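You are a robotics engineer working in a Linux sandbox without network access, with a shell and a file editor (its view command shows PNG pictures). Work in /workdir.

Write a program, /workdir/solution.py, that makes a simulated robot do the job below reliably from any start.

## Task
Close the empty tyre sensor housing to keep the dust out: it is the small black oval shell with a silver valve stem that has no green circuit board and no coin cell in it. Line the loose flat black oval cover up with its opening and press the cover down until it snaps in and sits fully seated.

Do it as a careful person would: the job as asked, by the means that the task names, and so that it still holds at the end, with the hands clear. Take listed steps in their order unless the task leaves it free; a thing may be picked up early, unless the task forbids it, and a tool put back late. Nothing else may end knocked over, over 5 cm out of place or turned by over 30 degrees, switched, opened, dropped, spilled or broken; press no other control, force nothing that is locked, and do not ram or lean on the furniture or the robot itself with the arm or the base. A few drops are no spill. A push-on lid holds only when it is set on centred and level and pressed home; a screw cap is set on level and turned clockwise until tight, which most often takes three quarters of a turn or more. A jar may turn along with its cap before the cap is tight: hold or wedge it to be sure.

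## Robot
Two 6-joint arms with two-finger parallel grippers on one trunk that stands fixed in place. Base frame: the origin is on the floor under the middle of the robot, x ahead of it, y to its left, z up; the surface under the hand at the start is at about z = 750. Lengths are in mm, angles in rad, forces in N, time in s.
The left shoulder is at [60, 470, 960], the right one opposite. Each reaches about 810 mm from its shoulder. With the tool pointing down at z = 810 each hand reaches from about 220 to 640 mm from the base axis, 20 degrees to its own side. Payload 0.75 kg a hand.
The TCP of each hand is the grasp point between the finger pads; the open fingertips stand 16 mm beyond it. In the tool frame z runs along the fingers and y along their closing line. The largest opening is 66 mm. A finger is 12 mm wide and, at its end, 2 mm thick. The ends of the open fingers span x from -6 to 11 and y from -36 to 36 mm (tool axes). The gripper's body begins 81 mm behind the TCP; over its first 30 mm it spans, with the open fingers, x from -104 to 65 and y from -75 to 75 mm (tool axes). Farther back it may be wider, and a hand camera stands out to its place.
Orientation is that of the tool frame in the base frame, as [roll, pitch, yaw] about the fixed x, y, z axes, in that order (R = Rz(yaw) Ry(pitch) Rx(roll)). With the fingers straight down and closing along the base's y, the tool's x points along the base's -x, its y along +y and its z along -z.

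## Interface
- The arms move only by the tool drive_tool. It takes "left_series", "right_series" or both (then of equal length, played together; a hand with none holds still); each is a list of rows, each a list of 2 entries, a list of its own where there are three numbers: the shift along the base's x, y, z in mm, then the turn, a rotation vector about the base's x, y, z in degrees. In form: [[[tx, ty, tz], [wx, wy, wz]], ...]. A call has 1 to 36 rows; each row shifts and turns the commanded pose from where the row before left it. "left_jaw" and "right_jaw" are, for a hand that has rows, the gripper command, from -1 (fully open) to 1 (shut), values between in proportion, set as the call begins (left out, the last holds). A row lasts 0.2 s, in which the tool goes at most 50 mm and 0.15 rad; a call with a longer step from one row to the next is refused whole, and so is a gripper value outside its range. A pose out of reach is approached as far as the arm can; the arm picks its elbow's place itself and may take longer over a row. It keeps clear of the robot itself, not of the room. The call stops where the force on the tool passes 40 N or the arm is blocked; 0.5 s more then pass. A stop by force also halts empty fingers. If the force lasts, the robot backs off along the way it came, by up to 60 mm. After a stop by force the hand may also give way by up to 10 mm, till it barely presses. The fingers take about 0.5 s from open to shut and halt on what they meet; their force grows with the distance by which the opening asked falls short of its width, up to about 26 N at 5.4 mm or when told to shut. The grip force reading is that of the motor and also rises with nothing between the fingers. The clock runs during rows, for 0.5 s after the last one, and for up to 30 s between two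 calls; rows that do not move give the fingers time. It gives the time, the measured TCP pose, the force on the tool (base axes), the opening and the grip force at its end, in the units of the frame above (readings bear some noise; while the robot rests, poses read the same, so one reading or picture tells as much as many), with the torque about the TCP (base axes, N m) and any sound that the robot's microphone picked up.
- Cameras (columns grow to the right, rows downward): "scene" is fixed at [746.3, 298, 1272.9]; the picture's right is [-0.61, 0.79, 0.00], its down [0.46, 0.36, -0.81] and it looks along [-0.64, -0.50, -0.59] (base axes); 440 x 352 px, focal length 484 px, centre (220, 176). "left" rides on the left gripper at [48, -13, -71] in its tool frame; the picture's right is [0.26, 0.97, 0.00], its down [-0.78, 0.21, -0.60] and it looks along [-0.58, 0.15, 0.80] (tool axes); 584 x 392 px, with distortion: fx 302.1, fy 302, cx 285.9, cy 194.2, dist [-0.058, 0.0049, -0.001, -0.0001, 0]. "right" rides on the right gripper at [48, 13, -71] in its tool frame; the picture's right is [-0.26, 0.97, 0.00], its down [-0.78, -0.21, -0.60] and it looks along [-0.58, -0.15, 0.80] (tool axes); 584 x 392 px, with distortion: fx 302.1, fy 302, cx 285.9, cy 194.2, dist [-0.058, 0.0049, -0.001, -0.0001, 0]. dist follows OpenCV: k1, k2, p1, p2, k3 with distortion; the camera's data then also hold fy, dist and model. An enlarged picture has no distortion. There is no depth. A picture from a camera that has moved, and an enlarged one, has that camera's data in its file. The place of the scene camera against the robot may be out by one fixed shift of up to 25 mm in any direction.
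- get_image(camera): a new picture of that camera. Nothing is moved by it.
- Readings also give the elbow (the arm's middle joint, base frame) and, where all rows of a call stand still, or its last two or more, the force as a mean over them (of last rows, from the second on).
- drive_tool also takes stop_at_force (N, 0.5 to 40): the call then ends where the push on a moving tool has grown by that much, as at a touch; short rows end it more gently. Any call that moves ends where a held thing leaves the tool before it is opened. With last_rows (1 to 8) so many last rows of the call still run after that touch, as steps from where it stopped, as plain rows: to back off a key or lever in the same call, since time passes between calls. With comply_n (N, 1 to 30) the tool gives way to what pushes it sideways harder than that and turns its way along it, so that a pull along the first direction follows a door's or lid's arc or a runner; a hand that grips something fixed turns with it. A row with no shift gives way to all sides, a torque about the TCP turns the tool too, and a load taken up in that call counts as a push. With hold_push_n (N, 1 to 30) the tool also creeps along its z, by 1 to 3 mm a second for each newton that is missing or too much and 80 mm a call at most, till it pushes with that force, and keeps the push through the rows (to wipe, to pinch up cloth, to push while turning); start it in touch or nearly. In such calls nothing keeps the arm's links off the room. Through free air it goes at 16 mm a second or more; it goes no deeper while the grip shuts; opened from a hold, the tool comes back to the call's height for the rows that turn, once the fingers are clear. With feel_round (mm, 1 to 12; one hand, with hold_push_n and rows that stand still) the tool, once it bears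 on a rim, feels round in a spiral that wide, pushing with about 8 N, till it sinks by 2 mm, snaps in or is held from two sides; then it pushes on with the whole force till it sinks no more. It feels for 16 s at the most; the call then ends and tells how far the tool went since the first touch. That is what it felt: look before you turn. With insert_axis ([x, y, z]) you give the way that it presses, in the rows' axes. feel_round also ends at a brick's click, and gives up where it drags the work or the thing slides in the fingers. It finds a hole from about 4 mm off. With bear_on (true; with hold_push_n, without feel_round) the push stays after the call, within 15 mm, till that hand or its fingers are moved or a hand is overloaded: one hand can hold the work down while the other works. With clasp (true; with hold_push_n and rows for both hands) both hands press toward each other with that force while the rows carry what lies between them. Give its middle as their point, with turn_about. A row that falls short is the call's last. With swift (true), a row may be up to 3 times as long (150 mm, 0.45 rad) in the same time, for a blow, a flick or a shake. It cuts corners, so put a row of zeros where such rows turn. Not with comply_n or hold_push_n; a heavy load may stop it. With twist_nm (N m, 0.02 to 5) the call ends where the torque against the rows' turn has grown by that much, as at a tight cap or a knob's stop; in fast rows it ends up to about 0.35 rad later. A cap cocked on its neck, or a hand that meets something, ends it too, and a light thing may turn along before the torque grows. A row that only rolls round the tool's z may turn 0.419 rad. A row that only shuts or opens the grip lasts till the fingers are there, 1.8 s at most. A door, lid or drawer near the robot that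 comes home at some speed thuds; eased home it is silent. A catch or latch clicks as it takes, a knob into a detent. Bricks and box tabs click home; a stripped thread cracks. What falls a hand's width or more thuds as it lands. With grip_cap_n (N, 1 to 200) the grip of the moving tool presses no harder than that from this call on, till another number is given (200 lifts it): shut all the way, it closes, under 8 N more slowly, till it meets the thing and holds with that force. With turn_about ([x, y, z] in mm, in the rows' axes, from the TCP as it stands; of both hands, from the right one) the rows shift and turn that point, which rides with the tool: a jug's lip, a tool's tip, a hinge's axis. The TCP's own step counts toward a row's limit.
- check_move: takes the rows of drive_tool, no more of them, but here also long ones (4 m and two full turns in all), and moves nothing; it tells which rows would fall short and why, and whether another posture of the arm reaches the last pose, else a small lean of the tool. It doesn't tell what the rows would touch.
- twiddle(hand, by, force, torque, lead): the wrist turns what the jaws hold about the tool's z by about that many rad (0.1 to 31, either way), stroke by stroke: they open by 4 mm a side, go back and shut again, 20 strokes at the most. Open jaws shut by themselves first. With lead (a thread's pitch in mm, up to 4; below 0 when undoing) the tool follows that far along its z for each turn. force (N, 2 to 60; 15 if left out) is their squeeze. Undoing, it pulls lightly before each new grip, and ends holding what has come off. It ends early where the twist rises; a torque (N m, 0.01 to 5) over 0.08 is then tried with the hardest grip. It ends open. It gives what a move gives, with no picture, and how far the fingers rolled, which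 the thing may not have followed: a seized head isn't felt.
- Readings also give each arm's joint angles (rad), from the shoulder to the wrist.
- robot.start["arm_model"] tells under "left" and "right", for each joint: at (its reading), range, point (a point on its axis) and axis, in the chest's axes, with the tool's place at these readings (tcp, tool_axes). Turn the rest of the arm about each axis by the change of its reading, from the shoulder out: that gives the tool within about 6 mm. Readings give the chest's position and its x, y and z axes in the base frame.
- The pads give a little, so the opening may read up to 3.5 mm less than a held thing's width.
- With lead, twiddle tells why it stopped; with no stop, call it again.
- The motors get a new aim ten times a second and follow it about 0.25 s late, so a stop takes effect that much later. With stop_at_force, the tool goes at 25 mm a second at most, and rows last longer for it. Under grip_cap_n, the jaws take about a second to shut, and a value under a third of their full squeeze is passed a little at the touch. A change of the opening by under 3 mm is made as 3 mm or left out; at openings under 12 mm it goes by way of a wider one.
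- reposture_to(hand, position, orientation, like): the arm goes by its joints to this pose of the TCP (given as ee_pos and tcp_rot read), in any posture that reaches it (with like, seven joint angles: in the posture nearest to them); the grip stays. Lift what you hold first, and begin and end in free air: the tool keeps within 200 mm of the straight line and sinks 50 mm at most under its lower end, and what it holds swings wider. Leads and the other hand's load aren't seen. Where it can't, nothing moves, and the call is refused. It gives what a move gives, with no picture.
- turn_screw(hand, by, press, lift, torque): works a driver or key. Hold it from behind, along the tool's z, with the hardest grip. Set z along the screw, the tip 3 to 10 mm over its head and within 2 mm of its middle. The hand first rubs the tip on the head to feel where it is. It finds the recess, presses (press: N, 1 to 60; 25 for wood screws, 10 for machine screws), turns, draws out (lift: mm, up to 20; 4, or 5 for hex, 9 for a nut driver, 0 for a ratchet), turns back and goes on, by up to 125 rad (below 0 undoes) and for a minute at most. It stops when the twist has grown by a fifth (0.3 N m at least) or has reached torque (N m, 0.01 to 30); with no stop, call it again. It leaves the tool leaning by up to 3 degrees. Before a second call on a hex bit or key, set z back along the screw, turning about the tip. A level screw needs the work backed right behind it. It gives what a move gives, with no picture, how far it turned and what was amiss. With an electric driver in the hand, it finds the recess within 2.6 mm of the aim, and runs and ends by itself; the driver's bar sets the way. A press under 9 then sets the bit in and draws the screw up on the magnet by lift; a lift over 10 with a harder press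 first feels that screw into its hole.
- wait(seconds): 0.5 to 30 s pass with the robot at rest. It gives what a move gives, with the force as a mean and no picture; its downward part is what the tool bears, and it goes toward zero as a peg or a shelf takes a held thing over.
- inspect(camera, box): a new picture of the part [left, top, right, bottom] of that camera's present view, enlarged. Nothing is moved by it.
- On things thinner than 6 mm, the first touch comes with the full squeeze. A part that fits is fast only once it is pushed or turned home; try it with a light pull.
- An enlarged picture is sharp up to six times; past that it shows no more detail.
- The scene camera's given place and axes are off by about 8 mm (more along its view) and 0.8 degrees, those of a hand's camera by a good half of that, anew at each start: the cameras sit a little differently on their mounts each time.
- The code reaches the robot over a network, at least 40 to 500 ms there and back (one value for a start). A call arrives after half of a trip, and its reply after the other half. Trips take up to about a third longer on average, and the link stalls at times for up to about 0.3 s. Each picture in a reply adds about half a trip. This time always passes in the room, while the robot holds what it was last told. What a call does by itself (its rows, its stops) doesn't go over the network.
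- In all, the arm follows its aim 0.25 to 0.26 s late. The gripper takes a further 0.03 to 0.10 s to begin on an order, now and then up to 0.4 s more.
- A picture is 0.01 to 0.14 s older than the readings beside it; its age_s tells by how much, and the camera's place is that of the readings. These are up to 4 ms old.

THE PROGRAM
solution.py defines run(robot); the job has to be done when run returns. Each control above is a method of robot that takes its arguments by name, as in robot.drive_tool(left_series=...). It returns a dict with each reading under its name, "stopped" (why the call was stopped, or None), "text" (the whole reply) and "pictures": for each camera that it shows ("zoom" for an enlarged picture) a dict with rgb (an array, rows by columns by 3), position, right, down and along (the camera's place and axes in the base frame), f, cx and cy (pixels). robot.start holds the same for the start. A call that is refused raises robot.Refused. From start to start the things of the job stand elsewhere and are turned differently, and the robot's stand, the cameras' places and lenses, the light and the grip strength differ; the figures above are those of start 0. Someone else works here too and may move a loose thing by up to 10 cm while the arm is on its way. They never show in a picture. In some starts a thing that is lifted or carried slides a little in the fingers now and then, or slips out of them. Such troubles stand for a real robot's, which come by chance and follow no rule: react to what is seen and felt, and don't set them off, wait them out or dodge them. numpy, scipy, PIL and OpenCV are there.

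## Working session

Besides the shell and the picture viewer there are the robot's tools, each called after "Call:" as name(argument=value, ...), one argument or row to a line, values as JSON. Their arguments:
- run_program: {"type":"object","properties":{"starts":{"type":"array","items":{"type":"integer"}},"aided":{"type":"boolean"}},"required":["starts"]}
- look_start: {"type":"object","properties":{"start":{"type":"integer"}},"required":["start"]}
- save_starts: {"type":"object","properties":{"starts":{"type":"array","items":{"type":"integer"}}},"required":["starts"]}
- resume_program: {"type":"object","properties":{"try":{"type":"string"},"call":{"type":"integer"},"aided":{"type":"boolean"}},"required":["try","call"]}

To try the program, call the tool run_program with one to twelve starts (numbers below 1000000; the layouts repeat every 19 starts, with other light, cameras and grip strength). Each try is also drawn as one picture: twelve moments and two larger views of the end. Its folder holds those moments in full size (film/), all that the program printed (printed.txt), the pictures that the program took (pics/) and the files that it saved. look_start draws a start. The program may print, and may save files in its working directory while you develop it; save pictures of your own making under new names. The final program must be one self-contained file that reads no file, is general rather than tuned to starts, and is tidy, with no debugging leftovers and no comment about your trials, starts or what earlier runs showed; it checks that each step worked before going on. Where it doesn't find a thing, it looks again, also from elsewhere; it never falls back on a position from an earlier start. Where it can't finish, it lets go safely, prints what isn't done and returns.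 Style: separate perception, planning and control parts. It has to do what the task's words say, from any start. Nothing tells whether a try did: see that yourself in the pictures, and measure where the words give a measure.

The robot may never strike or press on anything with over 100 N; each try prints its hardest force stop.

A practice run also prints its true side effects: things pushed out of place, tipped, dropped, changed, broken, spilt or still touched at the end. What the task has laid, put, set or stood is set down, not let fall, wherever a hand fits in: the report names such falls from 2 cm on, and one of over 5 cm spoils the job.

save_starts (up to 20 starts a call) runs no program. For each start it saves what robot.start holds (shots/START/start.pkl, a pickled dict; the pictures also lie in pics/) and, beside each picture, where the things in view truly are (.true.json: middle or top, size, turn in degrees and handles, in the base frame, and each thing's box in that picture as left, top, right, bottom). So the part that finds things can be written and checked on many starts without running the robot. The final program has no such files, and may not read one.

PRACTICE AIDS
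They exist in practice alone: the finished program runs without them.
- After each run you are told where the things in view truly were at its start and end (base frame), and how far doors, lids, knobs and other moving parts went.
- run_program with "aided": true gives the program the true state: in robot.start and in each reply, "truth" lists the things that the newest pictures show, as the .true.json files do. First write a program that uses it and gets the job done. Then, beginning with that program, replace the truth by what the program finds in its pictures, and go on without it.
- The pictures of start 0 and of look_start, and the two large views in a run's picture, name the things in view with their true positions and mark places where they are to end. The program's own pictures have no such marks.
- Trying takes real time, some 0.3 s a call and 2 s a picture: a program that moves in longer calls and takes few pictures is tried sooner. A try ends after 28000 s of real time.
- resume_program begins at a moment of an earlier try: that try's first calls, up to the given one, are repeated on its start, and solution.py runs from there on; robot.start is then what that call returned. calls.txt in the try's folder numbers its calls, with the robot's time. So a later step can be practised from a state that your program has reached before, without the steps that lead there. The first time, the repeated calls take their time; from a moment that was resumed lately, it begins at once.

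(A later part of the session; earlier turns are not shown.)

```bash
cd /workdir && cat src/a_geom.py src/c_plan.py src/d_arm.py
```

```text
"""Closes the empty tyre sensor housing with the loose cover. Lengths are in mm, angles in degrees."""

import copy
from collections import namedtuple
from itertools import product

import cv2
import numpy as np
from scipy.spatial import cKDTree
from scipy.spatial.transform import Rotation

# ---------------------------------------------------------------- geometry

X, Y, Z = np.eye(3)


def frame(position=(0, 0, 0), rotation=None):
    """A rigid transform as a 4 x 4 matrix."""
    result = np.eye(4)
    result[:3, 3] = position
    if rotation is not None:
        result[:3, :3] = rotation
    return result


def turn(axis, degrees):
    return frame(rotation=Rotation.from_rotvec(axis * degrees, degrees=True).as_matrix())


def shift(x=0.0, y=0.0, z=0.0):
    return frame((x, y, z))


def inverse(pose):
    return frame(-pose[:3, :3].T @ pose[:3, 3], pose[:3, :3].T)


def apply(pose, points):
    return np.asarray(points) @ pose[:3, :3].T + pose[:3, 3]


def from_vector(vector):
    """A transform from a shift and a rotation vector."""
    return frame(vector[:3], cv2.Rodrigues(np.radians(vector[3:]))[0])


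def to_vector(pose):
    return np.r_[pose[:3, 3], Rotation.from_matrix(pose[:3, :3]).as_rotvec(degrees=True)]


def difference(target, current):
    """The shift and turn along the base axes from one pose to another."""
    return to_vector(frame(target[:3, 3] - current[:3, 3], target[:3, :3] @ current[:3, :3].T))


def heading(pose):
    return np.degrees(np.arctan2(pose[1, 0], pose[0, 0]))


def upright(x, y, z, degrees):
    return shift(x, y, z) @ turn(Z, degrees)


def level(pose):
    return upright(*pose[:3, 3], heading(pose))


def span(first, second):
    """The level distance between two poses."""
    return np.hypot(*(first[:2, 3] - second[:2, 3]))


def aligned(pose, direction):
    """An oval's pose, turned end for end if need be so that its x points the given way."""
    return pose if pose[:3, 0] @ direction >= 0 else pose @ turn(Z, 180)


def oval(length, width, radius, height=0.0):
    """Points round a level rectangle with rounded corners."""
    angle = np.linspace(0, np.pi / 2, 12)
    corner = np.c_[length / 2 - radius * (1 - np.cos(angle)), width / 2 - radius * (1 - np.sin(angle))]
    ring = np.vstack([corner, corner[::-1] * [-1, 1], -corner, corner[::-1] * [1, -1]])
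    return np.c_[ring, np.full(len(ring), height)]


def oval_distance(points, length, width, radius):
    """How far points lie outside such a rectangle (negative inside), seen from above."""
    beyond = np.abs(points[..., :2]) - [length / 2 - radius, width / 2 - radius]
    return np.linalg.norm(np.maximum(beyond, 0), axis=-1) + np.minimum(beyond.max(axis=-1), 0) - radius


def grid(half_x, half_y, step):
    """Points of a level raster round the origin; columns run along x and rows along y."""
    x, y = np.meshgrid(np.arange(-half_x, half_x + step / 2, step), np.arange(-half_y, half_y + step / 2, step))
    return np.dstack([x, y, np.zeros_like(x, float)])


# ---------------------------------------------------------------- the parts and the gripper

# A part's frame lies in the middle of its top, with x along its length and z up. Its outline is a
# rounded rectangle: length, width and corner radius. The housing's valve stem points along -y.
Part = namedtuple("Part", "name outline height")
COVER = Part("cover", (65.0, 27.8, 11.1), 2.5)
RESTING_COVER = COVER._replace(name="cover at the housing")
SEATED_COVER = COVER._replace(name="closed housing")
HOUSING = Part("housing", (66.8, 29.7, 12.0), 10.7)
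STEM = np.array([(x, y, z) for x in (-11, 5) for y in (-58, -14) for z in (-8, 15)], float)
MARK = np.array([0.6, -4.0, 0.0])    # the small light ring on the cover
TABLE_HEIGHT = 750.0

# The light specks on the housing's rim and on its floor. They show in light and shade, where its black outline doesn't.
SPECKS = np.array([
    (-31.1, -7.7, 0.0), (-30.0, -9.4, 0.1), (-28.1, -11.6, -0.1), (-20.6, -13.6, 0.1), (-18.1, -13.4, 0.0),
    (-16.9, -14.0, 0.1), (3.2, -13.7, 0.6), (16.9, -13.8, 0.7), (21.8, -13.7, 0.8), (24.8, -13.4, 0.2),
    (26.3, -12.3, 0.1), (28.6, -10.3, 0.3), (29.4, -10.5, -0.3), (31.5, -8.0, 0.1), (30.4, -7.6, 0.6),
    (31.7, -6.0, 0.6), (31.8, -4.2, 0.6), (32.0, -0.1, 0.3), (32.3, 1.6, 0.2), (32.6, 4.1, -0.2), (30.4, 7.4, 0.4),
    (31.5, 7.9, 0.0), (30.7, 9.3, 0.3), (29.2, 9.3, 0.4), (29.3, 10.8, 0.6), (27.3, 11.1, 0.5), (26.9, 12.2, 0.7),
    (25.1, 13.0, 0.5), (23.1, 13.2, 0.3), (22.0, 13.9, 0.4), (13.9, 13.3, 0.2), (10.7, 13.7, 0.1), (4.7, 13.2, 0.1),
    (-0.2, 13.7, 0.1), (-7.3, 13.7, 0.0), (-21.6, 13.6, -0.1), (-23.7, 13.7, 0.3), (-25.4, 12.3, 0.4),
    (-28.4, 11.0, 0.3), (-29.5, 9.1, 0.3), (-31.1, 6.4, 0.2),
    (-24.9, -9.6, -7.8), (-22.7, -6.8, -8.0), (-21.3, 7.6, -8.1), (-21.1, 0.6, -7.8), (-17.0, 1.7, -8.3),
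    (-17.0, -2.4, -8.0), (-16.6, 4.8, -8.1), (-15.5, 1.8, -8.2), (-15.5, -8.4, -8.2), (-13.7, -8.1, -8.2),
    (-11.7, 9.2, -8.0), (-11.4, -1.2, -7.9), (-10.9, -5.3, -8.0), (-10.6, 4.8, -8.1), (-10.1, 0.5, -8.0),
    (-9.5, -0.7, -8.0), (-9.4, -3.4, -8.1), (-8.7, -9.4, -8.0), (-7.3, -7.0, -8.2), (-6.7, -0.4, -8.0),
    (-6.2, 2.3, -8.0), (-5.8, -10.2, -7.9), (-4.0, -4.1, -8.0), (-3.7, 0.7, -8.2), (-3.5, 7.9, -8.0),
    (-2.8, -6.3, -8.1), (-2.3, 9.7, -8.0), (-2.0, -0.9, -8.0), (-1.8, -4.6, -8.2), (-1.3, 0.6, -8.1),
    (-0.4, -5.5, -8.1), (0.3, -11.1, -8.2), (2.1, 10.6, -8.0), (2.2, -3.3, -8.0), (2.5, -0.7, -8.1), (3.2, 1.3, -8.0),
    (3.9, 6.4, -8.0), (5.3, 5.1, -8.1), (5.7, -3.2, -8.2), (6.2, 10.1, -8.1), (6.3, 5.7, -8.2), (6.6, -0.1, -8.0),
    (8.3, -8.5, -8.2), (8.4, 4.3, -8.1), (8.4, 9.8, -8.1), (9.2, -0.7, -8.1),
])

# The frame between the fingertips, in the tool frame: z up along the fingers, x toward the camera.
TIPS = shift(5.5, 0, 16) @ turn(X, 180)
FULL_OPENING = 66.0
PAD_GIVE = 0.6    # the opening reads this much less than the width of a firmly held thing


def hull_of(part, margin=0.0):
    """The corners of a part's convex body, grown by a margin."""
    outline = np.add(part.outline, [2 * margin, 2 * margin, margin])
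    return np.vstack([oval(*outline), oval(*outline, -1.5 if part is COVER else -part.height)])


# ---------------------------------------------------------------- planning

REACH = 560.0           # of the wrist from the shoulder's axis, as far as the arm is steady
LAST_STRETCH = 165.0    # how much farther a leaning hand gets
WRIST_LENGTH = 216.0    # from the wrist to the fingertips
GRIP_PLACE = 18.5       # the cover is held this far from its middle, which keeps the fingers off the stem
TURN_PLACE = 22.0       # the same for the closed housing, where the fingers go down past the stem
RELEASE_GAP = 6.0       # between the fingertips and the rim, while the cover is lined up
CARRY_HEIGHT = 42.0     # of the fingertips over the table: clear of the stem, yet a short fall
TRANSIT_HEIGHT = 110.0
ELBOW_ROOM = 20.0       # that the fingers want beside the housing when they pick the cover up


def toward(pose, goal):
    """The level direction from one pose to another."""
    return (goal[:3, 3] - pose[:3, 3]) * [1, 1, 0] / span(pose, goal)


def facing(pose, shoulder):
    return aligned(pose, toward(pose, shoulder))


def overreach(part, shoulder):
    """How far a part lies beyond where an upright hand can hold its nearer end."""
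    return span(facing(part, shoulder) @ shift(GRIP_PLACE) @ inverse(TIPS), shoulder) - REACH


def leaning(tips, shoulder, way=(0, 0, 0)):
    """A pose of the fingertips, leant toward the shoulder as far as the arm needs to reach it and go on by `way`.

    The last stretch is won partly by straightening the arm, and past that the pose is drawn in.
    """
    wrist = tips @ shift(z=WRIST_LENGTH) @ inverse(TIPS)
    beyond = max(span(wrist, shoulder), span(shift(*way) @ wrist, shoulder)) - REACH
    degrees, inward = np.interp(beyond, (0, 55, 108, LAST_STRETCH), (0, 14.8, 30, 40)), toward(tips, shoulder)
    lean = turn(np.cross(Z, inward), degrees)
    return frame(tips[:3, 3] + inward * max(beyond - LAST_STRETCH, 0), lean[:3, :3] @ tips[:3, :3])


def clearance(housing, cover):
    """The gap between the housing with its stem, and a cover with room for the fingers beside it."""
    stem = np.linspace(STEM[[0, 4]], STEM[[2, 6]], 6).reshape(-1, 3)
    taken = apply(inverse(level(cover)) @ housing, np.vstack([oval(*HOUSING.outline), stem]))
    return oval_distance(taken, COVER.outline[0], 55, 10).min()


def room(housing, points):
    """How far points stay from the housing and its stem, seen from above."""
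    points = apply(inverse(housing), points)
    from_stem = oval_distance(points - STEM.mean(axis=0), *np.ptp(STEM, axis=0)[:2], 0) - 3
    return min(oval_distance(points, *HOUSING.outline).min(), from_stem.min())


def finger_room(housing, pose):
    """The room round the ground that the fingers sweep as they shut at a pose."""
    return room(housing, apply(pose, list(product((-6, 0, 6), (-26, -20, -14, 14, 20, 26), [0]))))


def behind(cover, way):
    """The spot, in the cover's frame, from which the shut fingertips can push it a given way."""
    line = np.outer(np.arange(45), -way @ cover[:3, :3] / np.linalg.norm(way))
    return line[np.argmax(oval_distance(line, *COVER.outline) > 8)]


def shove(housing, cover):
    """For a cover alongside the housing, the spot behind it and the way by which to push it past the housing's end."""
    along, across = -np.sign((inverse(cover) @ housing)[:2, 3])
    return (-41 * along, 5 * across, 0), 45 * along * cover[:3, 0]


def grip_place(housing, cover):
    """How far along a cover on or by the housing the fingers are to take it; None if it is better shoved."""
    place = max(range(-24, 25, 2), key=lambda x: min(finger_room(housing, cover @ shift(x)), 10) - 0.05 * abs(x))
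    if finger_room(housing, cover @ shift(place)) > 3:
        return place
    spot, way = shove(housing, cover)
    if room(housing, apply(cover, spot) + np.outer(np.linspace(0, 1, 10), way)) > 6:
        return None
    below = inverse(cover) @ housing
    in_line = abs(below[1, 0]) < 0.25
    return below[0, 3] - np.copysign(GRIP_PLACE, below[0, 3]) if in_line else place


def way_in(part, shoulder):
    """The way by which a part has to be drawn for an arm to work on it; none if it is near enough."""
    beyond = overreach(part, shoulder)
    return toward(part, shoulder) * (beyond + 10) * (beyond > 12)


def way_home(part, home, shoulder):
    """The way from a part back to its home, as far as a leaning hand can follow it."""
    ways = np.linspace((home - part)[:3, 3] * [1, 1, 0], np.zeros(3), 21)
    return next((way for way in ways if overreach(shift(*way) @ part, shoulder) < 60), ways[-1])


def twist_home(part, home):
    """The angle by which a part has to be turned to lie as it did at its home."""
    return difference(aligned(home, part[:3, 0]), level(part))[5]


def closing_effort(housing, cover, shoulder):
    """How ill an arm is placed to close the housing: the way to draw it, and tolls for a handover and a crowd."""
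    way = way_in(housing, shoulder)
    crowded = way.any() and clearance(shift(*way) @ housing, cover) < 10
    return np.linalg.norm(way) + 8 * (overreach(cover, shoulder) > 20) + 40 * crowded


def free_spot(housing, margin, shoulders, near):
    """A place for the cover in front of the robot that these arms reach and that is `margin` clear of the housing."""
    def cost(spot):
        beyond = max(overreach(spot, shoulder) for shoulder in shoulders)
        return 2 * max(beyond + 10, 0) + 2 * max(margin - clearance(housing, spot), 0) + 0.02 * span(spot, near)

    places = product(range(335, 396, 20), range(-320, 321, 10))
    return min((upright(x, y, TABLE_HEIGHT + COVER.height, 90) for x, y in places), key=cost)


def hovering(housing, held, gap):
    """The pose of the fingertips in which the held cover is lined up, and it and they are `gap` over the rim."""
    tips = housing @ shift(z=COVER.height) @ inverse(held)
    lowest = apply(tips, [(x, y, 0) for x in (-6, 6) for y in (-15, 15)])[:, 2].min()
    return shift(z=gap + max(housing[2, 3] - lowest, 0)) @ tips


def misalignment(cover, housing):
    """How far a cover is out of line with the opening: along its length, and sideways at its worse end."""
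    ends = apply(inverse(housing) @ cover, np.outer([-30, 30], X))
    return abs(ends[:, 0].mean()), np.abs(ends[:, 1]).max()


def carry_path(start, goal):
    """A level way that keeps to the robot's side of the table, and turns only in its last leg."""
    corner = start.copy()
    corner[:3, 3] = min(start[0, 3], goal[0, 3]), goal[1, 3], goal[2, 3]
    return [corner, goal]


# ---------------------------------------------------------------- control

JOINTS = [0, 1, 3, 4, 5, 6]
STILL = [[0.0, 0.0, 0.0], [0.0, 0.0, 0.0]]


class Setback(Exception):
    """A step didn't work, so the job has to begin anew from what can be seen."""


class Missing(Setback):
    """A part is not where it was last seen."""


class Linkage:
    """The kinematics of one arm."""

    def __init__(self, start, side):
        model = start["arm_model"][side]
        chest = frame(start["chest position"], np.array(start["chest axes"]).T)
        self.rest = np.array(model["at"])[JOINTS]
        self.points = apply(chest, np.array(model["point"])[JOINTS])
        self.axes = np.array(model["axis"])[JOINTS] @ chest[:3, :3].T
        self.axes /= np.linalg.norm(self.axes, axis=1, keepdims=True)
        rotation = Rotation.from_matrix(chest[:3, :3] @ np.array(model["tool_axes"]).T).as_matrix()
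        self.tool = frame(apply(chest, model["tcp"]), rotation)

    def forward(self, joints):
        """The tool's pose, and how it shifts and turns for each rad of each joint."""
        pose, axes, points = frame(), [], []
        for axis, point, angle in zip(self.axes, self.points, joints - self.rest):
            axes.append(pose[:3, :3] @ axis)
            points.append(apply(pose, point))
            rotation = cv2.Rodrigues(axis * angle)[0]
            pose = pose @ frame(point - rotation @ point, rotation)
        pose = pose @ self.tool
        return pose, np.vstack([np.cross(axes, pose[:3, 3] - np.array(points)).T, np.degrees(axes).T])

    def joints_for(self, pose, joints):
        """The joint angles near `joints` that come closest to a pose."""
        weights = np.array([1, 1, 1, 3.5, 3.5, 3.5])
        for _ in range(60):
            reached, jacobian = self.forward(joints)
            error, jacobian = difference(pose, reached) * weights, jacobian * weights[:, None]
            if np.abs(error).max() < 1e-3:
                break
            step = np.linalg.solve(jacobian.T @ jacobian + 4 * np.eye(6), jacobian.T @ error)
            joints = joints + step * min(1.0, 0.4 / np.abs(step).max())
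        return joints


class Arm:
    """Moves one hand to poses of the frame between its fingertips, in spite of sag and friction."""

    # How far each joint's command has to lead before the joint moves, how far it sags (rad), and its N mm per rad.
    FRICTION = np.array([2, 17, 7, 2, 3, 2]) * 1e-3
    SAG = np.array([0, -24, -8, 0, 0, 0]) * 1e-3
    STIFFNESS = np.array([43, 220, 260, 20, 37, 10]) * 1e3

    def __init__(self, robot, side):
        self.robot, self.side = robot, side
        self.linkage = Linkage(robot.start, side)
        self.shoulder = frame(self.linkage.points[1])
        self.skew = frame()
        self.bias = self.SAG.copy()
        self.heard = ""
        self.read(robot.start)
        self.command = self.tool

    def read(self, reply):
        self.reply = reply
        rotation = Rotation.from_euler("xyz", reply[self.side + "_tcp_rot"]).as_matrix()
        self.tool = frame(reply[self.side + "_ee_pos"], rotation)
        self.opening = reply[self.side + "_opening"]
        self.joints = self.linkage.joints_for(self.tool, np.array(reply[self.side + "_joint angles"])[JOINTS])

    def check(self, reply):
        """Take in the reply to a move, and raise a setback if the move was stopped."""
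        self.read(reply)
        self.heard += "".join(line for line in reply["text"].splitlines() if line.startswith("heard"))
        if reply["stopped"]:
            self.command = self.tool
            raise Setback(f"the {self.side} arm {reply['stopped']}")

    @property
    def tips(self):
        """The pose of the fingertips; `skew` is how far the hand is truly turned from its reading."""
        read = self.tool @ TIPS
        return frame(read[:3, 3], self.skew[:3, :3] @ read[:3, :3])

    def tool_for(self, tips):
        return frame(tips[:3, 3], self.skew[:3, :3].T @ tips[:3, :3]) @ inverse(TIPS)

    def level_by(self, pose, weight):
        """Correct the skew by the measured pose of a thing that lies level; gives its pose afterwards."""
        seen = inverse(self.tips) @ pose
        self.skew = from_vector(weight * difference(level(pose), pose)) @ self.skew
        return level(self.tips @ seen)

    def anchor(self):
        """Make the commanded pose known exactly, with the hand staying about where it is. Only in free air."""
        command = self.linkage.forward(self.joints + self.bias)[0]
        position, orientation = list(command[:3, 3]), list(Rotation.from_matrix(command[:3, :3]).as_euler("xyz"))
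        try:
            reply = self.robot.reposture_to(hand=self.side, position=position, orientation=orientation,
                                            like=self.reply[self.side + "_joint angles"])
        except self.robot.Refused:
            return
        self.command = command
        self.check(reply)

    def jacobian(self):
        """How the fingertips shift and turn for each rad of each joint."""
        jacobian = self.linkage.forward(self.joints)[1]
        jacobian[:3] += np.cross(np.radians(jacobian[3:]).T, self.tips[:3, 3] - self.tool[:3, 3]).T
        return jacobian

    def drive(self, rows, opening=None, **options):
        options[self.side + "_series"] = rows
        if opening is not None:
            options[self.side + "_jaw"] = float(np.clip(1 - 2 * opening / FULL_OPENING, -1, 1))
        self.check(self.robot.drive_tool(**options))

    def glide(self, commands, opening=None):
        """Take the commanded pose along straight lines through the given poses."""
        rows = []
        for command in commands:
            step = difference(command, self.command)
            count = int(np.ceil(max(np.linalg.norm(step[:3]) / 40, np.linalg.norm(step[3:]) / 8, 1)))
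            rows += [[list(step[:3] / count), list(step[3:] / count)]] * count
            self.command = command
        rows.append(STILL)
        for first in range(0, len(rows), 36):
            self.drive(rows[first:first + 36], opening)

    def push_joints(self, change, opening=None):
        """Turn the joints by `change`, leading each through its friction, and learn from the outcome."""
        goal = self.joints + change
        lead = self.bias + self.FRICTION * np.clip(change / np.array([0.3, 0.3, 0.3, 1, 1, 1]) * 1e3, -1, 1)
        way = [goal] if np.abs(change).max() < 0.02 else [self.joints, goal]
        if abs(change[5]) > 2:
            way.insert(1, goal - change / 2)
        self.glide([self.linkage.forward(joints + lead)[0] for joints in way], opening)
        self.bias += np.clip(0.7 * (goal - self.joints), -0.01, 0.01)

    def change_for(self, tips):
        """How the joints have to turn to reach a pose, with the wrist's roll kept inside its range."""
        goal = self.linkage.joints_for(self.tool_for(tips), self.joints)
        goal[5] = (goal[5] + np.pi) % (2 * np.pi) - np.pi
        return goal - self.joints

    def travel(self, tips, opening=None):
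        """Go to within a few mm of a pose."""
        self.push_joints(self.change_for(tips), opening)
        if np.linalg.norm(difference(tips, self.tips)[:3]) > 20:
            raise Setback(f"the {self.side} arm fell short")

    def relax(self):
        """Take the lead off the joints, so that they don't creep on."""
        self.push_joints(np.zeros(6))

    def nudge(self, tips):
        """Shift the command by part of a small error, sparing the sticky shoulder.

        The arm ignores very small changes of its command, so the way there includes a slight twist of the wrist.
        """
        weights = np.array([10, 10, 3, 2.6, 2.6, 9])
        slope = self.jacobian() * weights[:, None] * [1, 0, 1, 1, 1, 1]
        error = difference(tips, self.tips) * weights
        change = np.linalg.solve(slope.T @ slope + 1e4 * np.eye(6), slope.T @ error)
        command = self.linkage.forward(self.linkage.joints_for(self.command, self.joints) + 0.55 * change)[0]
        self.glide([command @ turn(Z, 1.2), command])

    def settle(self, tips, sideways, height, degrees):
        """Go to a pose, then nudge until it is met within the given tolerances."""
        if np.linalg.norm(difference(tips, self.tips)[:3]) > 5:
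            self.travel(shift(z=2) @ tips)
            self.relax()
        for _ in range(30):
            error = difference(tips, self.tips)
            if np.hypot(*error[:2]) < sideways and abs(error[2]) < height and abs(error[5]) < degrees:
                return
            self.nudge(tips)
        raise Setback(f"the {self.side} arm would not settle")

    def grip(self, opening, force=200):
        self.drive([STILL], opening, grip_cap_n=force)
        self.drive([STILL] * 2)

    def touch(self, slide=(0, 0, 0), twist=0):
        """Creep along the fingers until they bear lightly on something, while sliding and twisting as given."""
        rows = int(np.clip(np.linalg.norm(slide) / 4 + abs(twist) / 3, 5, 18))
        self.drive([[list(np.divide(slide, rows)), list(twist / rows * Z)]] * rows + [STILL] * 5, hold_push_n=3)
        lead = self.bias + self.FRICTION * [0, 1, 0, 0, 0, 0] + self.strain(3)
        self.command = self.linkage.forward(self.joints + lead)[0]

    def land(self):
        """Sink onto what lies 5 to 15 mm below. A short move down sets the joints' friction that way first."""
        self.travel(shift(z=-3) @ self.tips)
        self.touch()

    def strain(self, force):
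        """How far the joints' commands have to lead for the fingertips to press straight down with a force."""
        return -force * self.jacobian()[2] / self.STIFFNESS

    def press_harder(self, force):
        """Add to the force with which the fingertips bear down, without dragging them sideways."""
        commanded = self.linkage.joints_for(self.command, self.joints)
        self.glide([self.linkage.forward(commanded + self.strain(force))[0]])

    def rise(self, height):
        """Go straight up until the fingertips are about `height` over the table."""
        for _ in range(3):
            missing = TABLE_HEIGHT + height - self.tips[2, 3]
            if missing > 0.08 * height:
                self.travel(leaning(shift(z=missing) @ self.tips, self.shoulder))

    def withdraw(self):
        """Rise to carrying height from a touch or a stop, after which the commanded pose is only roughly known."""
        bias = self.bias.copy()
        self.push_joints(self.change_for(shift(z=max(TABLE_HEIGHT + CARRY_HEIGHT - self.tips[2, 3], 3)) @ self.tips))
        self.bias = bias
        self.anchor()
        self.rise(CARRY_HEIGHT)


class Hand(Arm):
    """An arm together with its camera; `held` is the cover's pose between the fingertips while they hold it."""

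    def __init__(self, robot, side):
        super().__init__(robot, side)
        self.start_picture = robot.start["pictures"][side]
        self.mount = inverse(self.tips) @ camera_pose(self.start_picture)
        self.held = None

    def pinch(self):
        """Shut the fingers, gently at first lest a flat thing tip up; gives how much wider than the cover it is."""
        for force in (7, 7, 10, 14):
            self.grip(0, force)
            if self.opening < COVER.outline[1] + 1:
                break
        if self.opening < HOUSING.outline[1] + 2:
            self.grip(0)
        return self.opening + PAD_GIVE - COVER.outline[1]

    def loosen(self):
        """Open just enough to come free; fingers that open wide inside the housing would take it along."""
        self.grip(self.opening + 7, 7)

    def picture(self):
        return self.robot.get_image(camera=self.side)["pictures"][self.side]

    def view(self, picture):
        return View(picture, self.tips @ self.mount).without(self.tips, *finger_bodies(self.opening))

    def past_cover(self, view):
        """A view with the held cover, if any, masked out."""
        return view if self.held is None else view.without(self.tips @ self.held, hull_of(COVER, 0.3))

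    def close_up(self, margin, *poses):
        """An enlarged view of the parts at these poses and of `margin` round them."""
        whole = View(self.start_picture, self.tips @ self.mount)
        outline = oval(*np.add(HOUSING.outline, [2 * margin, 2 * margin, margin]))
        pixels = np.vstack([whole.project(pose, outline) for pose in poses])
        box = np.r_[np.clip(pixels.min(axis=0), 0, whole.size - 30), np.clip(pixels.max(axis=0), 30, whole.size)]
        return self.view(self.robot.inspect(camera=self.side, box=[int(side) for side in box])["pictures"]["zoom"])
```

```bash
cd /workdir && cat src/b_vision.py; cat ends.py; cat x13.py
```

```text
# ---------------------------------------------------------------- perception

def redness(rgb):
    """How much redder each pixel is than grey plastic; full glare, which only the table gives, counts as red."""
    red, green, _ = cv2.split(cv2.GaussianBlur(rgb, (0, 0), 0.6))
    lit = (green > 15) & (red < 200)
    grey = np.percentile(red[lit] / green[lit], 2) if lit.any() else 1.0
    return np.maximum(np.maximum(red - grey * green, 0), 2 * (red - 195)).astype(np.float32)


class View:
    """A picture, the pose of its camera, and which parts of it are free of known things in front."""

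    def __init__(self, picture, camera):
        self.rgb = np.asarray(picture["rgb"], np.float32)
        self.camera = camera
        self.focal = np.array([picture["f"], picture.get("fy", picture["f"])], float)
        self.centre = np.array([picture["cx"], picture["cy"]], float) - 0.5
        self.radial = np.array(picture.get("dist", (0, 0)), float)[:2]
        self.size = np.array(self.rgb.shape[1::-1])
        self.red = redness(self.rgb)
        self.table = np.clip((self.red - 4) / 14, 0, 1)
        self.free = np.ones_like(self.red)

    def project(self, pose, points):
        """The pixels of points that are given in the frame `pose`."""
        local = apply(inverse(self.camera) @ pose, points)
        flat = local[..., :2] / np.maximum(local[..., 2:], 1e-3)
        square = np.minimum((flat ** 2).sum(axis=-1, keepdims=True), 2.5)
        return flat * (1 + self.radial[0] * square + self.radial[1] * square ** 2) * self.focal + self.centre

    def cast(self, pose, pixels, heights):
        """The x and y in the frame `pose` at which the pixels of an enlarged picture lie, for each height."""
        camera = inverse(pose) @ self.camera
        rays = np.c_[(pixels - self.centre) / self.focal, np.ones(len(pixels))] @ camera[:3, :3].T
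        return camera[:2, 3] + rays[:, :2] / rays[:, 2:] * (np.reshape(heights, (-1, 1, 1)) - camera[2, 3])

    def scale(self, pose):
        """Pixels per mm at the origin of `pose`."""
        return self.focal[0] / max((inverse(self.camera) @ pose)[2, 3], 40.0)

    def sample(self, image, pixels):
        pixels = np.atleast_2d(pixels).astype(np.float32)
        return cv2.remap(image, pixels[..., 0], pixels[..., 1], cv2.INTER_LINEAR, borderValue=(np.nan,) * 4)

    def without(self, pose, *bodies):
        """This view with the given convex bodies masked out."""
        view = copy.copy(self)
        view.free = self.free.copy()
        for corners in bodies:
            pixels = np.round(np.clip(self.project(pose, corners), -2e4, 2e4)).astype(np.int32)
            cv2.fillConvexPoly(view.free, cv2.convexHull(pixels), 0)
        return view

    def shows(self, pixels):
        return self.sample(self.free, pixels).reshape(pixels.shape[:-1]) > 0.99


def camera_pose(picture):
    axes = np.array([picture["right"], picture["down"], picture["along"]]).T
    return frame(picture["position"], Rotation.from_matrix(axes).as_matrix())


def peak_offset(before, at, after):
    """Where the parabola through three samples has its top, in samples from the middle one."""
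    return np.clip(0.5 * (before - after) / np.minimum(before - 2 * at + after, -1e-6), -0.5, 0.5)


def solve(residuals, start, spread, noise):
    """Robust least squares for values that are expected within about `spread` of zero."""
    values = np.array(start, float)
    stiffness = np.eye(len(values)) / np.square(spread)
    for _ in range(6):
        misfit = residuals(values) / noise
        slope = np.array([residuals(values + d) / noise - misfit for d in np.eye(len(values)) * 1e-3]) / 1e-3
        weighted = slope / (1 + (misfit / 2) ** 2)
        step = np.linalg.solve(weighted @ slope.T + stiffness, weighted @ misfit + stiffness @ values)
        values -= step
        if np.abs(step).max() < 0.005:
            break
    return values


def search_ovals(view, plane, reach, angles, step, count):
    """The poses on a plane, within `reach` of its origin, that look most like a black oval on the table."""
    half = np.ceil((COVER.outline[0] / 2 + 6) / step) * step
    places = grid(reach[0] + half, reach[1] + half, step)
    pixels = view.project(plane, places)
    top = np.where(view.shows(pixels), view.sample(view.table, pixels) - 0.5, 0).astype(np.float32)
    layers = []
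    for angle in angles:
        distance = oval_distance(apply(turn(Z, -angle), grid(half, half, step)), *COVER.outline) - 0.5
        inside = (distance < 0) * np.where(distance > -5, 3.0, 1.0)
        outside = 1.0 * ((distance > 0) & (distance < 5))
        kernel = outside / outside.sum() - inside / inside.sum()
        layers.append(cv2.matchTemplate(top, kernel.astype(np.float32), cv2.TM_CCORR))
    border = int(half / step)
    places, scores, best = places[border:-border, border:-border], np.max(layers, axis=0), np.argmax(layers, axis=0)
    poses = []
    while len(poses) < count and scores.max() > 0.2:
        peak = np.unravel_index(scores.argmax(), scores.shape)
        poses.append(plane @ upright(*places[peak], angles[best[peak]]))
        scores[np.linalg.norm(places - places[peak], axis=-1) < 30] = 0
    return poses


# ---- the cover, by the outline of its top

def outline_points(outline, count=160):
    """Evenly spread points of an outline, and their outward normals."""
    ring = oval(*outline)
    ring = np.vstack([ring, ring[:1]])
    way = np.r_[0, np.cumsum(np.linalg.norm(np.diff(ring, axis=0), axis=1))]
    points = np.array([np.interp(np.arange(count) / count * way[-1], way, values) for values in ring.T]).T
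    normals = np.cross(np.roll(points, -1, axis=0) - np.roll(points, 1, axis=0), Z)
    return points, normals / np.linalg.norm(normals, axis=1, keepdims=True)


def find_edges(view, pixels, normals, reach):
    """Near each pixel, the first step outward from grey plastic to red table or dark shade, and if there is one."""
    steps = np.arange(-np.ceil(reach) - 4.5, np.ceil(reach) + 4.6, 0.5)
    tangents = np.c_[-normals[:, 1], normals[:, 0]]
    lines = pixels[:, None] + steps[None, :, None] * normals[:, None]
    image = np.dstack([view.red, view.rgb[..., 2]])
    profiles = np.mean([view.sample(image, lines + k * tangents[:, None]) for k in range(-3, 4)], axis=0)
    red, blue = np.lib.stride_tricks.sliding_window_view(profiles.transpose(2, 0, 1), 17, axis=2)
    kernel = np.arange(-8, 9) * np.exp(-0.5 * (np.arange(-8, 9) / 2.4) ** 2)
    kernel /= kernel[9:].sum()
    rise = np.nan_to_num(np.maximum(red @ kernel, 0) + 0.7 * np.maximum(-blue @ kernel, 0))
    before, at, after = rise[:, :-2], rise[:, 1:-1], rise[:, 2:]
    clutter = np.nan_to_num(3 * red[:, 1:-1, 0] + 0.2 * blue[:, 1:-1, 0]) + 4
    peaks = np.where((at >= before) & (at >= after), at / (at + clutter), 0)
    first = np.maximum.accumulate(np.pad(peaks, ((0, 0), (1, 0)))[:, :-1], axis=1) < 0.25
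    scores = peaks * np.where(first, 1, 0.3) * np.exp(-0.5 * (steps[9:-9] / reach) ** 2)
    best = np.arange(len(pixels)), scores.argmax(axis=1)
    offset = steps[9:-9][best[1]] + 0.5 * peak_offset(before[best], at[best], after[best])
    return pixels + offset[:, None] * normals, peaks[best] > 0.2


def fit_cover(view, guess, spread, reaches):
    """Fit the cover's outline to the picture; gives its pose and the share of the visible outline that was found.

    `spread` tells how far the guess may be off along and about its own axes, and `reaches` how far
    to search in each round. A seventh value takes up how far the picture's blur shifts all edges.
    """
    points, outward = outline_points(COVER.outline)
    values, scale, share = np.zeros(7), view.scale(guess), 0.0
    for reach in reaches:
        reach = max(reach * scale, 2.0)
        pose = guess @ from_vector(values[:6])
        pixels = view.project(pose, points)
        tangents = view.project(pose, points + 0.1 * np.cross(Z, outward)) - pixels
        normals = np.c_[-tangents[:, 1], tangents[:, 0]] / np.linalg.norm(tangents, axis=1, keepdims=True)
        usable = view.shows(pixels + 4 * normals) & view.shows(pixels)
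        edges, found = find_edges(view, pixels, normals, reach)
        found &= usable
        if found.sum() < 25:
            return pose, 0.0

        def residuals(v):
            return ((view.project(guess @ from_vector(v[:6]), points) - edges) * normals).sum(axis=1)[found] + v[6]

        values = solve(residuals, values, np.r_[spread, 0.5], max(reach / 5, 0.6))
        share = np.sum(np.abs(residuals(values)) < max(1.2, 0.3 * scale)) / usable.sum()
    return guess @ from_vector(values[:6]), share


def looks_plain(view, pose):
    """Whether the oval at a pose is evenly grey, apart from the mark near the cover's middle."""
    places = grid(28, 11, 0.25)
    pixels = view.project(pose, places)
    wanted = view.shows(pixels) & (np.abs(places[..., 0]) > 4) & (oval_distance(places, *COVER.outline) < -5)
    if wanted.mean() < 0.3:
        return False
    light = np.log(cv2.GaussianBlur(np.nan_to_num(view.sample(view.rgb, pixels))[..., 1], (0, 0), 1) + 15)
    marks = np.abs(light - cv2.medianBlur(light, 5)) + cv2.morphologyEx(light, cv2.MORPH_TOPHAT, np.ones((9, 9)))
    return np.mean(marks[wanted] > 0.25) < 0.01 and view.sample(view.table, pixels)[wanted].mean() < 0.4


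def locate_cover(view, guess, reach):
    """The cover's pose from a guess that is off by up to `reach`, or None where it isn't to be seen."""
    starts = search_ovals(view, guess, (reach, reach), range(-15, 16, 3), 1.0, 1) + [guess]
    fits = [fit_cover(view, start, [3, 3, 8, 4, 4, 3], (3, 2, 1.5, 0.7, 0.5)) for start in starts]
    pose, share = max(fits, key=lambda fit: fit[1])
    return pose if share > 0.7 and looks_plain(view, pose) else None


def locate_held_cover(view, tips, guess):
    """The cover's pose between the fingertips, or None. Turned starts keep the fit off the edges of shadows."""
    spread = [3, 0.5, 1, 1.5, 5, 2]
    best = fit_cover(view, tips @ guess, spread, (5, 3, 1.5, 0.7, 0.5))
    for angle in (-5, -2, 2, 5):
        fit = fit_cover(view, tips @ turn(Z, angle) @ guess, spread, (2, 1.5, 0.7, 0.5))
        if fit[1] > best[1] + 0.05:
            best = fit
    return inverse(tips) @ best[0] if best[1] > 0.75 else None


def has_slid(view, pose):
    """Whether the held cover is no longer at its pose in the picture, judged by its free end."""
    fits = [fit_cover(view, pose, [1, 0.3, 0.3, 0.3, 2, 0.5], reaches) for reaches in ((0.5, 0.5), (3, 1.5, 0.5))]
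    found, share = max(fits, key=lambda fit: fit[1])
    moved = np.linalg.norm(view.project(found, -32 * X) - view.project(pose, -32 * X)) / view.scale(pose)
    return share < 0.6 or moved > 0.7


# ---- a cover that may lean on the housing, black on black, by its mark

def find_mark(view, plane, reach):
    """The pixel that looks most like the cover's mark within `reach` of a plane's origin, and how much so."""
    pixels = view.project(plane, grid(reach + 5, reach + 5, 0.25))
    light = np.log(cv2.GaussianBlur(np.nan_to_num(view.sample(view.rgb, pixels))[..., 1], (0, 0), 1) + 15)
    light = cv2.morphologyEx(light, cv2.MORPH_TOPHAT, np.ones((15, 15)))
    ring = np.exp(-((np.linalg.norm(grid(5, 5, 0.25), axis=-1) - 1.25) / 0.7) ** 2).astype(np.float32)
    pixels = pixels[20:-20, 20:-20]
    grey = view.sample(cv2.blur(view.free * (1 - view.table), (15, 15)), pixels) > 0.2
    scores = cv2.matchTemplate(light, ring, cv2.TM_CCOEFF_NORMED) * grey
    return pixels[np.unravel_index(scores.argmax(), scores.shape)], scores.max()


def marked_poses(view, mark, rests):
    """The poses that put the cover's mark at a pixel, for each way in which it may rest over the table."""
    for rest, angle in product(rests, range(0, 360, 3)):
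        pose = upright(0, 0, TABLE_HEIGHT + COVER.height, angle) @ rest
        place = apply(pose, MARK)
        yield shift(*view.cast(frame(), mark[None], place[2])[0, 0] - place[:2]) @ pose


def locate_by_mark(view, guess, reach, rests):
    """The rough pose of a cover within `reach` of a guess that rests in one of the given ways, or None."""
    mark, likeness = find_mark(view, level(guess), reach + 5)
    points, outward = outline_points(COVER.outline, 60)
    rings = points + np.reshape([-3, -1, 1, 3], (4, 1, 1)) * outward
    light = cv2.GaussianBlur(np.log(view.rgb[..., 1] + 15), (0, 0), 0.3 * view.scale(guess))

    def score(pose):
        pixels = view.project(pose, rings)
        table, brightness = (np.nan_to_num(view.sample(image, pixels)) for image in (view.table, light))
        edge = np.minimum(np.abs(brightness[2] - brightness[1]) / 0.3, 1)
        return np.mean(([-2, -2, 1, 1] @ table + edge) * view.shows(pixels).all(axis=0)) / 2

    pose = max(marked_poses(view, mark, rests), key=score)
    return pose if likeness > 0.8 and score(pose) > 0.3 else None


def locate_resting_cover(view, guess, reach):
    """The rough pose of a cover that lies on the table or on the housing, or leans, or None."""
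    leans = [turn(Y, pitch) @ turn(X, roll) for pitch, roll in product(range(-30, 31, 10), range(-36, 37, 18))]
    rests = [shift(z=-apply(lean, oval(*COVER.outline))[:, 2].min()) @ lean for lean in leans]
    rests.append(shift(z=HOUSING.height))
    return locate_by_mark(view, guess, reach, [shift(z=error) @ rest for rest in rests for error in (-3, 3)])


def locate_seated_cover(view, guess, reach):
    return locate_by_mark(view, guess, reach, [shift(z=HOUSING.height)])


# ---- the housing, by its specks

PATTERN_STEP = 0.2


def find_specks(view, scale):
    """The pixels at the middle of light specks; lines and edges give none."""
    sigma = 0.45 * scale
    light = cv2.GaussianBlur(np.log(view.rgb[..., 1] + view.rgb[..., 2] + 30), (0, 0), sigma)
    xx, yy, xy = (cv2.Sobel(light, cv2.CV_32F, *order) * sigma ** 2 / 4 for order in ((2, 0), (0, 2), (1, 1)))
    bulge = cv2.GaussianBlur(np.maximum(-(xx + yy) / 2 - np.hypot((xx - yy) / 2, xy), 0), (0, 0), sigma / 2)
    peaks = (bulge == cv2.dilate(bulge, np.ones((5, 5)))) & (bulge > 0.012) & (view.free > 0)
    rows, columns = np.add(np.nonzero(peaks[1:-1, 1:-1]), 1)
    return np.c_[columns + peak_offset(*(bulge[rows, columns + k] for k in (-1, 0, 1))),
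                 rows + peak_offset(*(bulge[rows + k, columns] for k in (-1, 0, 1)))]


def vote_poses(view, specks, guess, reach, angles, heights, count):
    """The poses near a guess for which most pairs of a known and a seen speck agree."""
    cell, candidates = 0.5, []
    half = int(reach / cell)
    size = 2 * half + 1
    for height in heights:
        places = view.cast(guess, specks, SPECKS[:, 2] + height)
        for angle in angles:
            cells = np.round((places - apply(turn(Z, angle), SPECKS)[:, None, :2]) / cell).reshape(-1, 2) + half
            cells = cells[((cells >= 0) & (cells < size)).all(axis=1)].astype(int)
            votes = np.bincount(cells @ [size, 1], minlength=size ** 2).reshape(size, size).astype(np.float32)
            votes = cv2.GaussianBlur(votes, (0, 0), 0.9) - cv2.GaussianBlur(votes, (0, 0), 3)
            x, y = (np.array(np.unravel_index(votes.argmax(), votes.shape)) - half) * cell
            candidates.append((votes.max(), guess @ upright(x, y, height, angle)))
    return [pose for _, pose in sorted(candidates, key=lambda candidate: -candidate[0])[:count]]


def fit_specks(view, specks, guess, play):
    """Fit the known specks to the seen ones; gives the pose, and which of them match and which are in view.

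    `play` tells how far the guess may be off in tilt; its height may be off by a little more.
    """
    values, scale, tree = np.zeros(6), view.scale(guess), cKDTree(specks)
    for reach in (1.2, 1.2, 0.9, 0.9, 0.6, 0.5, 0.5):
        pixels = view.project(guess @ from_vector(values), SPECKS)
        distance, nearest = tree.query(pixels)
        visible = view.shows(pixels)
        paired = visible & (distance < reach * scale)
        if paired.sum() < 3:
            break

        def residuals(v):
            return (view.project(guess @ from_vector(v), SPECKS[paired]) - specks[nearest[paired]]).ravel()

        values = solve(residuals, values, np.array([3, 3, 1.6 * play, play, play, 3]), reach * scale / 3)
    return guess @ from_vector(values), visible & (distance < 0.35 * scale), visible


def match_housing(view, guess, reach, angles, heights, play):
    """The best of several fits of the housing's specks."""
    specks = find_specks(view, view.scale(guess))
    if len(specks) < 3:
        return guess, np.zeros(len(SPECKS), bool), np.ones(len(SPECKS), bool)
    starts = vote_poses(view, specks, guess, reach, angles, heights, 6)
    return max((fit_specks(view, specks, start, play) for start in starts), key=lambda fit: fit[1].sum())


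def locate_housing(view, guess, reach):
    """The empty housing's pose from a guess that is off by up to `reach` and may be end for end, or None."""
    pose, matched, visible = match_housing(view, guess, reach, np.r_[-15:16:3, 165:196:3], (-14, -7, 0, 7, 14), 5)
    on_floor = matched & (SPECKS[:, 2] < -4)
    return pose if matched.sum() >= max(22, 0.33 * visible.sum()) and on_floor.sum() >= 4 else None


def locate_covered_housing(view, cover, guess):
    """The housing's pose by the specks that a cover leaves in sight, or None where too few show."""
    view = view.without(cover, hull_of(COVER, 0.5))
    pose, matched, visible = match_housing(view, guess, 25, range(-15, 16, 3), (-7, 0, 7), 3)
    return level(pose) if matched.sum() >= max(7, 0.38 * visible.sum()) else None


def rim_pattern(view, housing, margin):
    """The fine pattern in the plane of the housing's rim, seen from above, and where it is in view."""
    places = grid(34 + margin, 16 + margin, PATTERN_STEP) + 0.3 * Z
    pixels = view.project(housing, places)
    seen = view.shows(pixels).astype(np.float32)
    light = np.log(np.nan_to_num(view.sample(view.rgb, pixels))[..., 1:].sum(axis=-1) + 30) * seen
    fine, coarse = (cv2.GaussianBlur(light, (0, 0), sigma) / (cv2.GaussianBlur(seen, (0, 0), sigma) + 1e-3)
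                    for sigma in (1.2, 5))
    return np.clip(fine - coarse, -0.25, 0.25) * seen, seen


def learn_rim(view, housing):
    """The pattern of the rim alone, and the band that it fills."""
    pattern, seen = rim_pattern(view, housing, 0)
    band = seen * (np.abs(oval_distance(grid(34, 16, PATTERN_STEP), *HOUSING.outline) + 1.5) < 1.3)
    return pattern * band, band


def follow_rim(view, rim, guess, reach):
    """The housing's pose by what shows of its rim, from a guess that is shifted by up to `reach`, or None."""
    known, band = rim
    pattern, seen = rim_pattern(view, guess, reach)
    shared, known_energy, seen_energy = (cv2.matchTemplate(image, template, cv2.TM_CCORR) for image, template in
                                         ((pattern, known), (seen, known ** 2), (pattern ** 2, band)))
    floor = 0.02 * np.sum(known ** 2)
    scores = shared / np.sqrt((np.abs(known_energy) + floor) * (np.abs(seen_energy) + floor))
    row, column = np.add(np.unravel_index(scores[1:-1, 1:-1].argmax(), np.subtract(scores.shape, 2)), 1)
    peak = np.array([column + peak_offset(*scores[row, column - 1:column + 2]),
                     row + peak_offset(*scores[row - 1:row + 2, column])])
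    rivals = scores.copy()
    rivals[max(row - 5, 0):row + 6, max(column - 5, 0):column + 6] = 0
    distinct = scores[row, column] > max(0.3, rivals.max() + 0.08)
    return guess @ shift(*peak * PATTERN_STEP - reach) if distinct else None


LOCATE = {HOUSING: locate_housing, COVER: locate_cover,
          RESTING_COVER: locate_resting_cover, SEATED_COVER: locate_seated_cover}


# ---- the fingers

def finger_edges(opening):
    """Points along the end and the far edge of each finger, in the frame between the fingertips."""
    lines = np.array([[(5.2, -0.2, 0), (-5.9, -0.2, 0)], [(-5.9, -0.2, 0), (-13.7, 2.1, 22)]]) + [0, opening / 2, 0]
    lines = np.vstack([lines, lines[:, ::-1] * [1, -1, 1]])
    part = np.linspace(0.1, 0.9, 12)[None, :, None]
    return lines[:, :1] * (1 - part) + lines[:, 1:] * part


def finger_bodies(opening):
    """The corners of both fingers with a small margin, in the frame between the fingertips."""
    corners = np.array([(5.6, -0.6, -0.4), (-6.3, -0.6, -0.4), (5.6, 2.4, -0.4), (-6.3, 2.4, -0.4),
                        (14, -0.6, 50), (-25, -0.6, 50), (14, 26, 50), (-25, 26, 50)]) + [0, opening / 2, 0]
    return corners, corners * [1, -1, 1]


def locate_camera(pictures, mount, opening):
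    """Where a hand's camera truly sits, from the open fingers in pictures with different backgrounds."""
    view = View(pictures[0], mount)
    contrast = np.mean([np.log(np.float32(picture["rgb"]) + 8) @ np.float32([1.3, -0.35, -0.65])
                        for picture in pictures], axis=0)
    lines = finger_edges(opening)
    points = lines.reshape(-1, 3)
    along = np.diff(view.project(frame(), lines[:, [0, -1]]), axis=1)[:, 0]
    normals = np.c_[along[:, 1], -along[:, 0]] / np.linalg.norm(along, axis=1)[:, None]
    normals = np.repeat(normals, lines.shape[1], axis=0)
    offset = np.zeros(3)
    for step, blur, cap in ((1.0, 1.5, 0.5), (0.08, 0.8, 1.0)):
        smooth = cv2.GaussianBlur(contrast, (0, 0), blur)
        trials = offset + step * np.mgrid[-18:19, -18:19, -18:19].reshape(3, -1).T
        pixels = view.project(frame(), points[:, None] + trials[None]).reshape(len(points), 37, -1, 2)
        rise = [view.sample(smooth, line + 1.3 * blur * normal) - view.sample(smooth, line - 1.3 * blur * normal)
                for line, normal in zip(pixels, normals)]
        offset = trials[np.argmax(np.clip(np.nan_to_num(rise), -0.2, cap).sum(axis=0))]
    return shift(*-offset) @ mount
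import sys,re,glob,numpy as np
for d in sorted(g for r in sys.argv[1:] for g in glob.glob(f'runs/{r}_start*')):
    t=open(d+'/dbg.txt').read()
    H=re.findall(r'truth housing (\[.*?\]) (\S+) (\S+) (\[.*?\])',t);C=re.findall(r'truth r cover (\[.*?\]) (\S+) (\S+) (\[.*?\])',t)
    h,c=H[-1],C[-1]
    sn=re.findall(r"heard[^']*",t)
    print(d[5:],'cover',c[0],c[3],'tilt',c[2],'dyaw',(float(c[1])-float(h[1])+90)%180-90,'dist',round(float(np.hypot(*(np.array(eval(c[0]))-eval(h[0]))[:2])),1),[s[7:40] for s in sn],re.findall(r'INSPECT (\[.*?\])',t)[-1:])

# deliberate misalignment, then press regardless
OFF=[frame()];N=[0];RNG=[None]
_hover=Job.hover
def hover(self,ahead,gap):
    return leaning(hovering(self.pose(HOUSING)@OFF[0]@shift(-ahead),self.hand.held,gap),self.hand.shoulder)
Job.hover=hover
def lined_up(self):
    hand=self.hand
    along,across=_mis0(hand.tips@hand.held,self.pose(HOUSING)@OFF[0])
    return along<0.8 and across<0.6 and abs(hand.tips[2,3]-self.hover(0,RELEASE_GAP)[2,3])<2.5
_mis0=misalignment
Job.lined_up=lined_up
_lu=Job.line_up
def line_up(self):
    if RNG[0] is None: RNG[0]=np.random.default_rng(int(abs(self.home[0,3]*1000)))
    r=RNG[0];N[0]+=1
    if N[0]<=2:
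        total=r.uniform(1.6,3.2);share=r.uniform(0,1)
        OFF[0]=upright(r.uniform(-2.5,2.5),r.choice([-1,1])*total*share,0,r.choice([-1,1])*np.degrees(total*(1-share)/30))
    else: OFF[0]=frame()
    note('OFFSET',to_vector(OFF[0]))
    _lu(self)
Job.line_up=line_up
_so=Job.set_on
def set_on(self):
    try:_so(self)
    except Setback: note('IGNORED')
Job.set_on=set_on
```

```bash
cd /workdir && for d in runs/059_*; do echo "== $d"; grep -hE "OFFSET|INSPECT|snap" $d/dbg.txt | cut -c1-160; done; ls runs/059_start5; python3 ends.py 059 2>&1 | head -30
```

```text
== runs/059_start10
OFFSET [-1.1  -2.23  0.    0.    0.    0.64]
   INSPECT [-2.65 -1.96  2.53 -0.18 -0.83  0.88] (np.float64(2.651855922810668), np.float64(2.418798423075362))
SETBACK the cover did not snap in
OFFSET [ 2.39 -1.89  0.    0.    0.   -2.31]
   INSPECT [-0.22 -0.44  2.56  0.42  0.81 -2.01] (np.float64(0.2158016619303993), np.float64(1.493319419525382))
   call 296 drive_tool ['heard: snap'] None
== runs/059_start24
OFFSET [ 1.89 -0.42  0.    0.    0.   -2.56]
   INSPECT [-0.77  0.19  2.43  0.02 -0.56 -3.96] (np.float64(0.7712296734512165), np.float64(2.2676238651886917))
   call 65 drive_tool ['heard: snap'] None
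== runs/059_start29
OFFSET [ 0.61  0.29  0.    0.    0.   -2.57]
   INSPECT [-0.56 -0.45  2.57  0.33 -0.09 -2.6 ] (np.float64(0.5597708118193836), np.float64(1.8140672405159823))
   call 72 drive_tool ['heard: snap'] None
== runs/059_start43
OFFSET [0.03 0.97 0.   0.   0.   3.28]
   INSPECT [-0.6   0.75  2.46 -0.36 -0.22  2.63] (np.float64(0.5976645305347006), np.float64(2.1311679214759622))
   call 64 drive_tool ['heard: snap'] None
== runs/059_start48
OFFSET [ 0.93  1.52  0.    0.    0.   -0.28]
   INSPECT [ 0.39  1.51  2.67  0.19  0.32 -0.47] (np.float64(0.3947382126713279), np.float64(1.7524665360018568))
   call 64 drive_tool ['heard: snap'] None
== runs/059_start5
OFFSET [-2.45 -0.38  0.    0.    0.    4.2 ]
   INSPECT [-3.2   0.4   2.49  0.28 -0.29  3.02] (np.float64(3.2002908240593246), np.float64(1.9837656058931414))
OFFSET [ 1.88 -1.19  0.    0.    0.   -3.64]
   INSPECT [-1.32  0.22  2.51  0.15 -0.18 -3.41] (np.float64(1.3193384968443524), np.float64(2.0057440074135995))
   call 263 drive_tool ['heard: snap'] None
== runs/059_start62
OFFSET [-1.26 -0.31  0.    0.    0.    5.01]
   INSPECT [-0.89  0.05  2.49 -0.09  0.03  5.18] (np.float64(0.8889707126811572), np.float64(2.759142936952587))
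   call 88 drive_tool ['heard: snap'] None
== runs/059_start67
OFFSET [ 0.73  0.5   0.    0.    0.   -3.18]
   INSPECT [ 0.1  -0.08  2.71  0.18  1.31 -3.09] (np.float64(0.09810324675297011), np.float64(1.694990702556714))
   call 65 drive_tool ['heard: snap'] None
calls.txt
dbg.txt
film
film.png
log.pkl
pics
printed.txt
solution.py
steps.pkl
059_start10 cover [310.0, 38.0, 762.0] [761.0, 764.0] tilt 0 dyaw -2.0 dist 19.7 ['snap'] ['[-0.22 -0.44  2.56  0.42  0.81 -2.01]']
059_start24 cover [333.0, 3.0, 762.0] [761.0, 764.0] tilt 0 dyaw -4.0 dist 15.8 ['snap'] ['[-0.77  0.19  2.43  0.02 -0.56 -3.96]']
059_start29 cover [315.0, 34.0, 762.0] [761.0, 764.0] tilt 0 dyaw -3.0 dist 21.5 ['snap', 'pop'] ['[-0.56 -0.45  2.57  0.33 -0.09 -2.6 ]']
059_start43 cover [333.0, 3.0, 762.0] [761.0, 764.0] tilt 0 dyaw 3.0 dist 17.5 ['snap', 'pop'] ['[-0.6   0.75  2.46 -0.36 -0.22  2.63]']
059_start48 cover [313.0, 35.0, 762.0] [761.0, 764.0] tilt 0 dyaw 0.0 dist 19.6 ['snap'] ['[ 0.39  1.51  2.67  0.19  0.32 -0.47]']
059_start5 cover [334.0, 3.0, 762.0] [761.0, 764.0] tilt 0 dyaw -4.0 dist 17.9 ['snap'] ['[-1.32  0.22  2.51  0.15 -0.18 -3.41]']
059_start62 cover [333.0, 3.0, 762.0] [761.0, 764.0] tilt 0 dyaw 4.0 dist 19.3 ['snap'] ['[-0.89  0.05  2.49 -0.09  0.03  5.18]']
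059_start67 cover [315.0, 34.0, 762.0] [761.0, 764.0] tilt 0 dyaw -3.0 dist 19.6 ['snap'] ['[ 0.1  -0.08  2.71  0.18  1.31 -3.09]']
```

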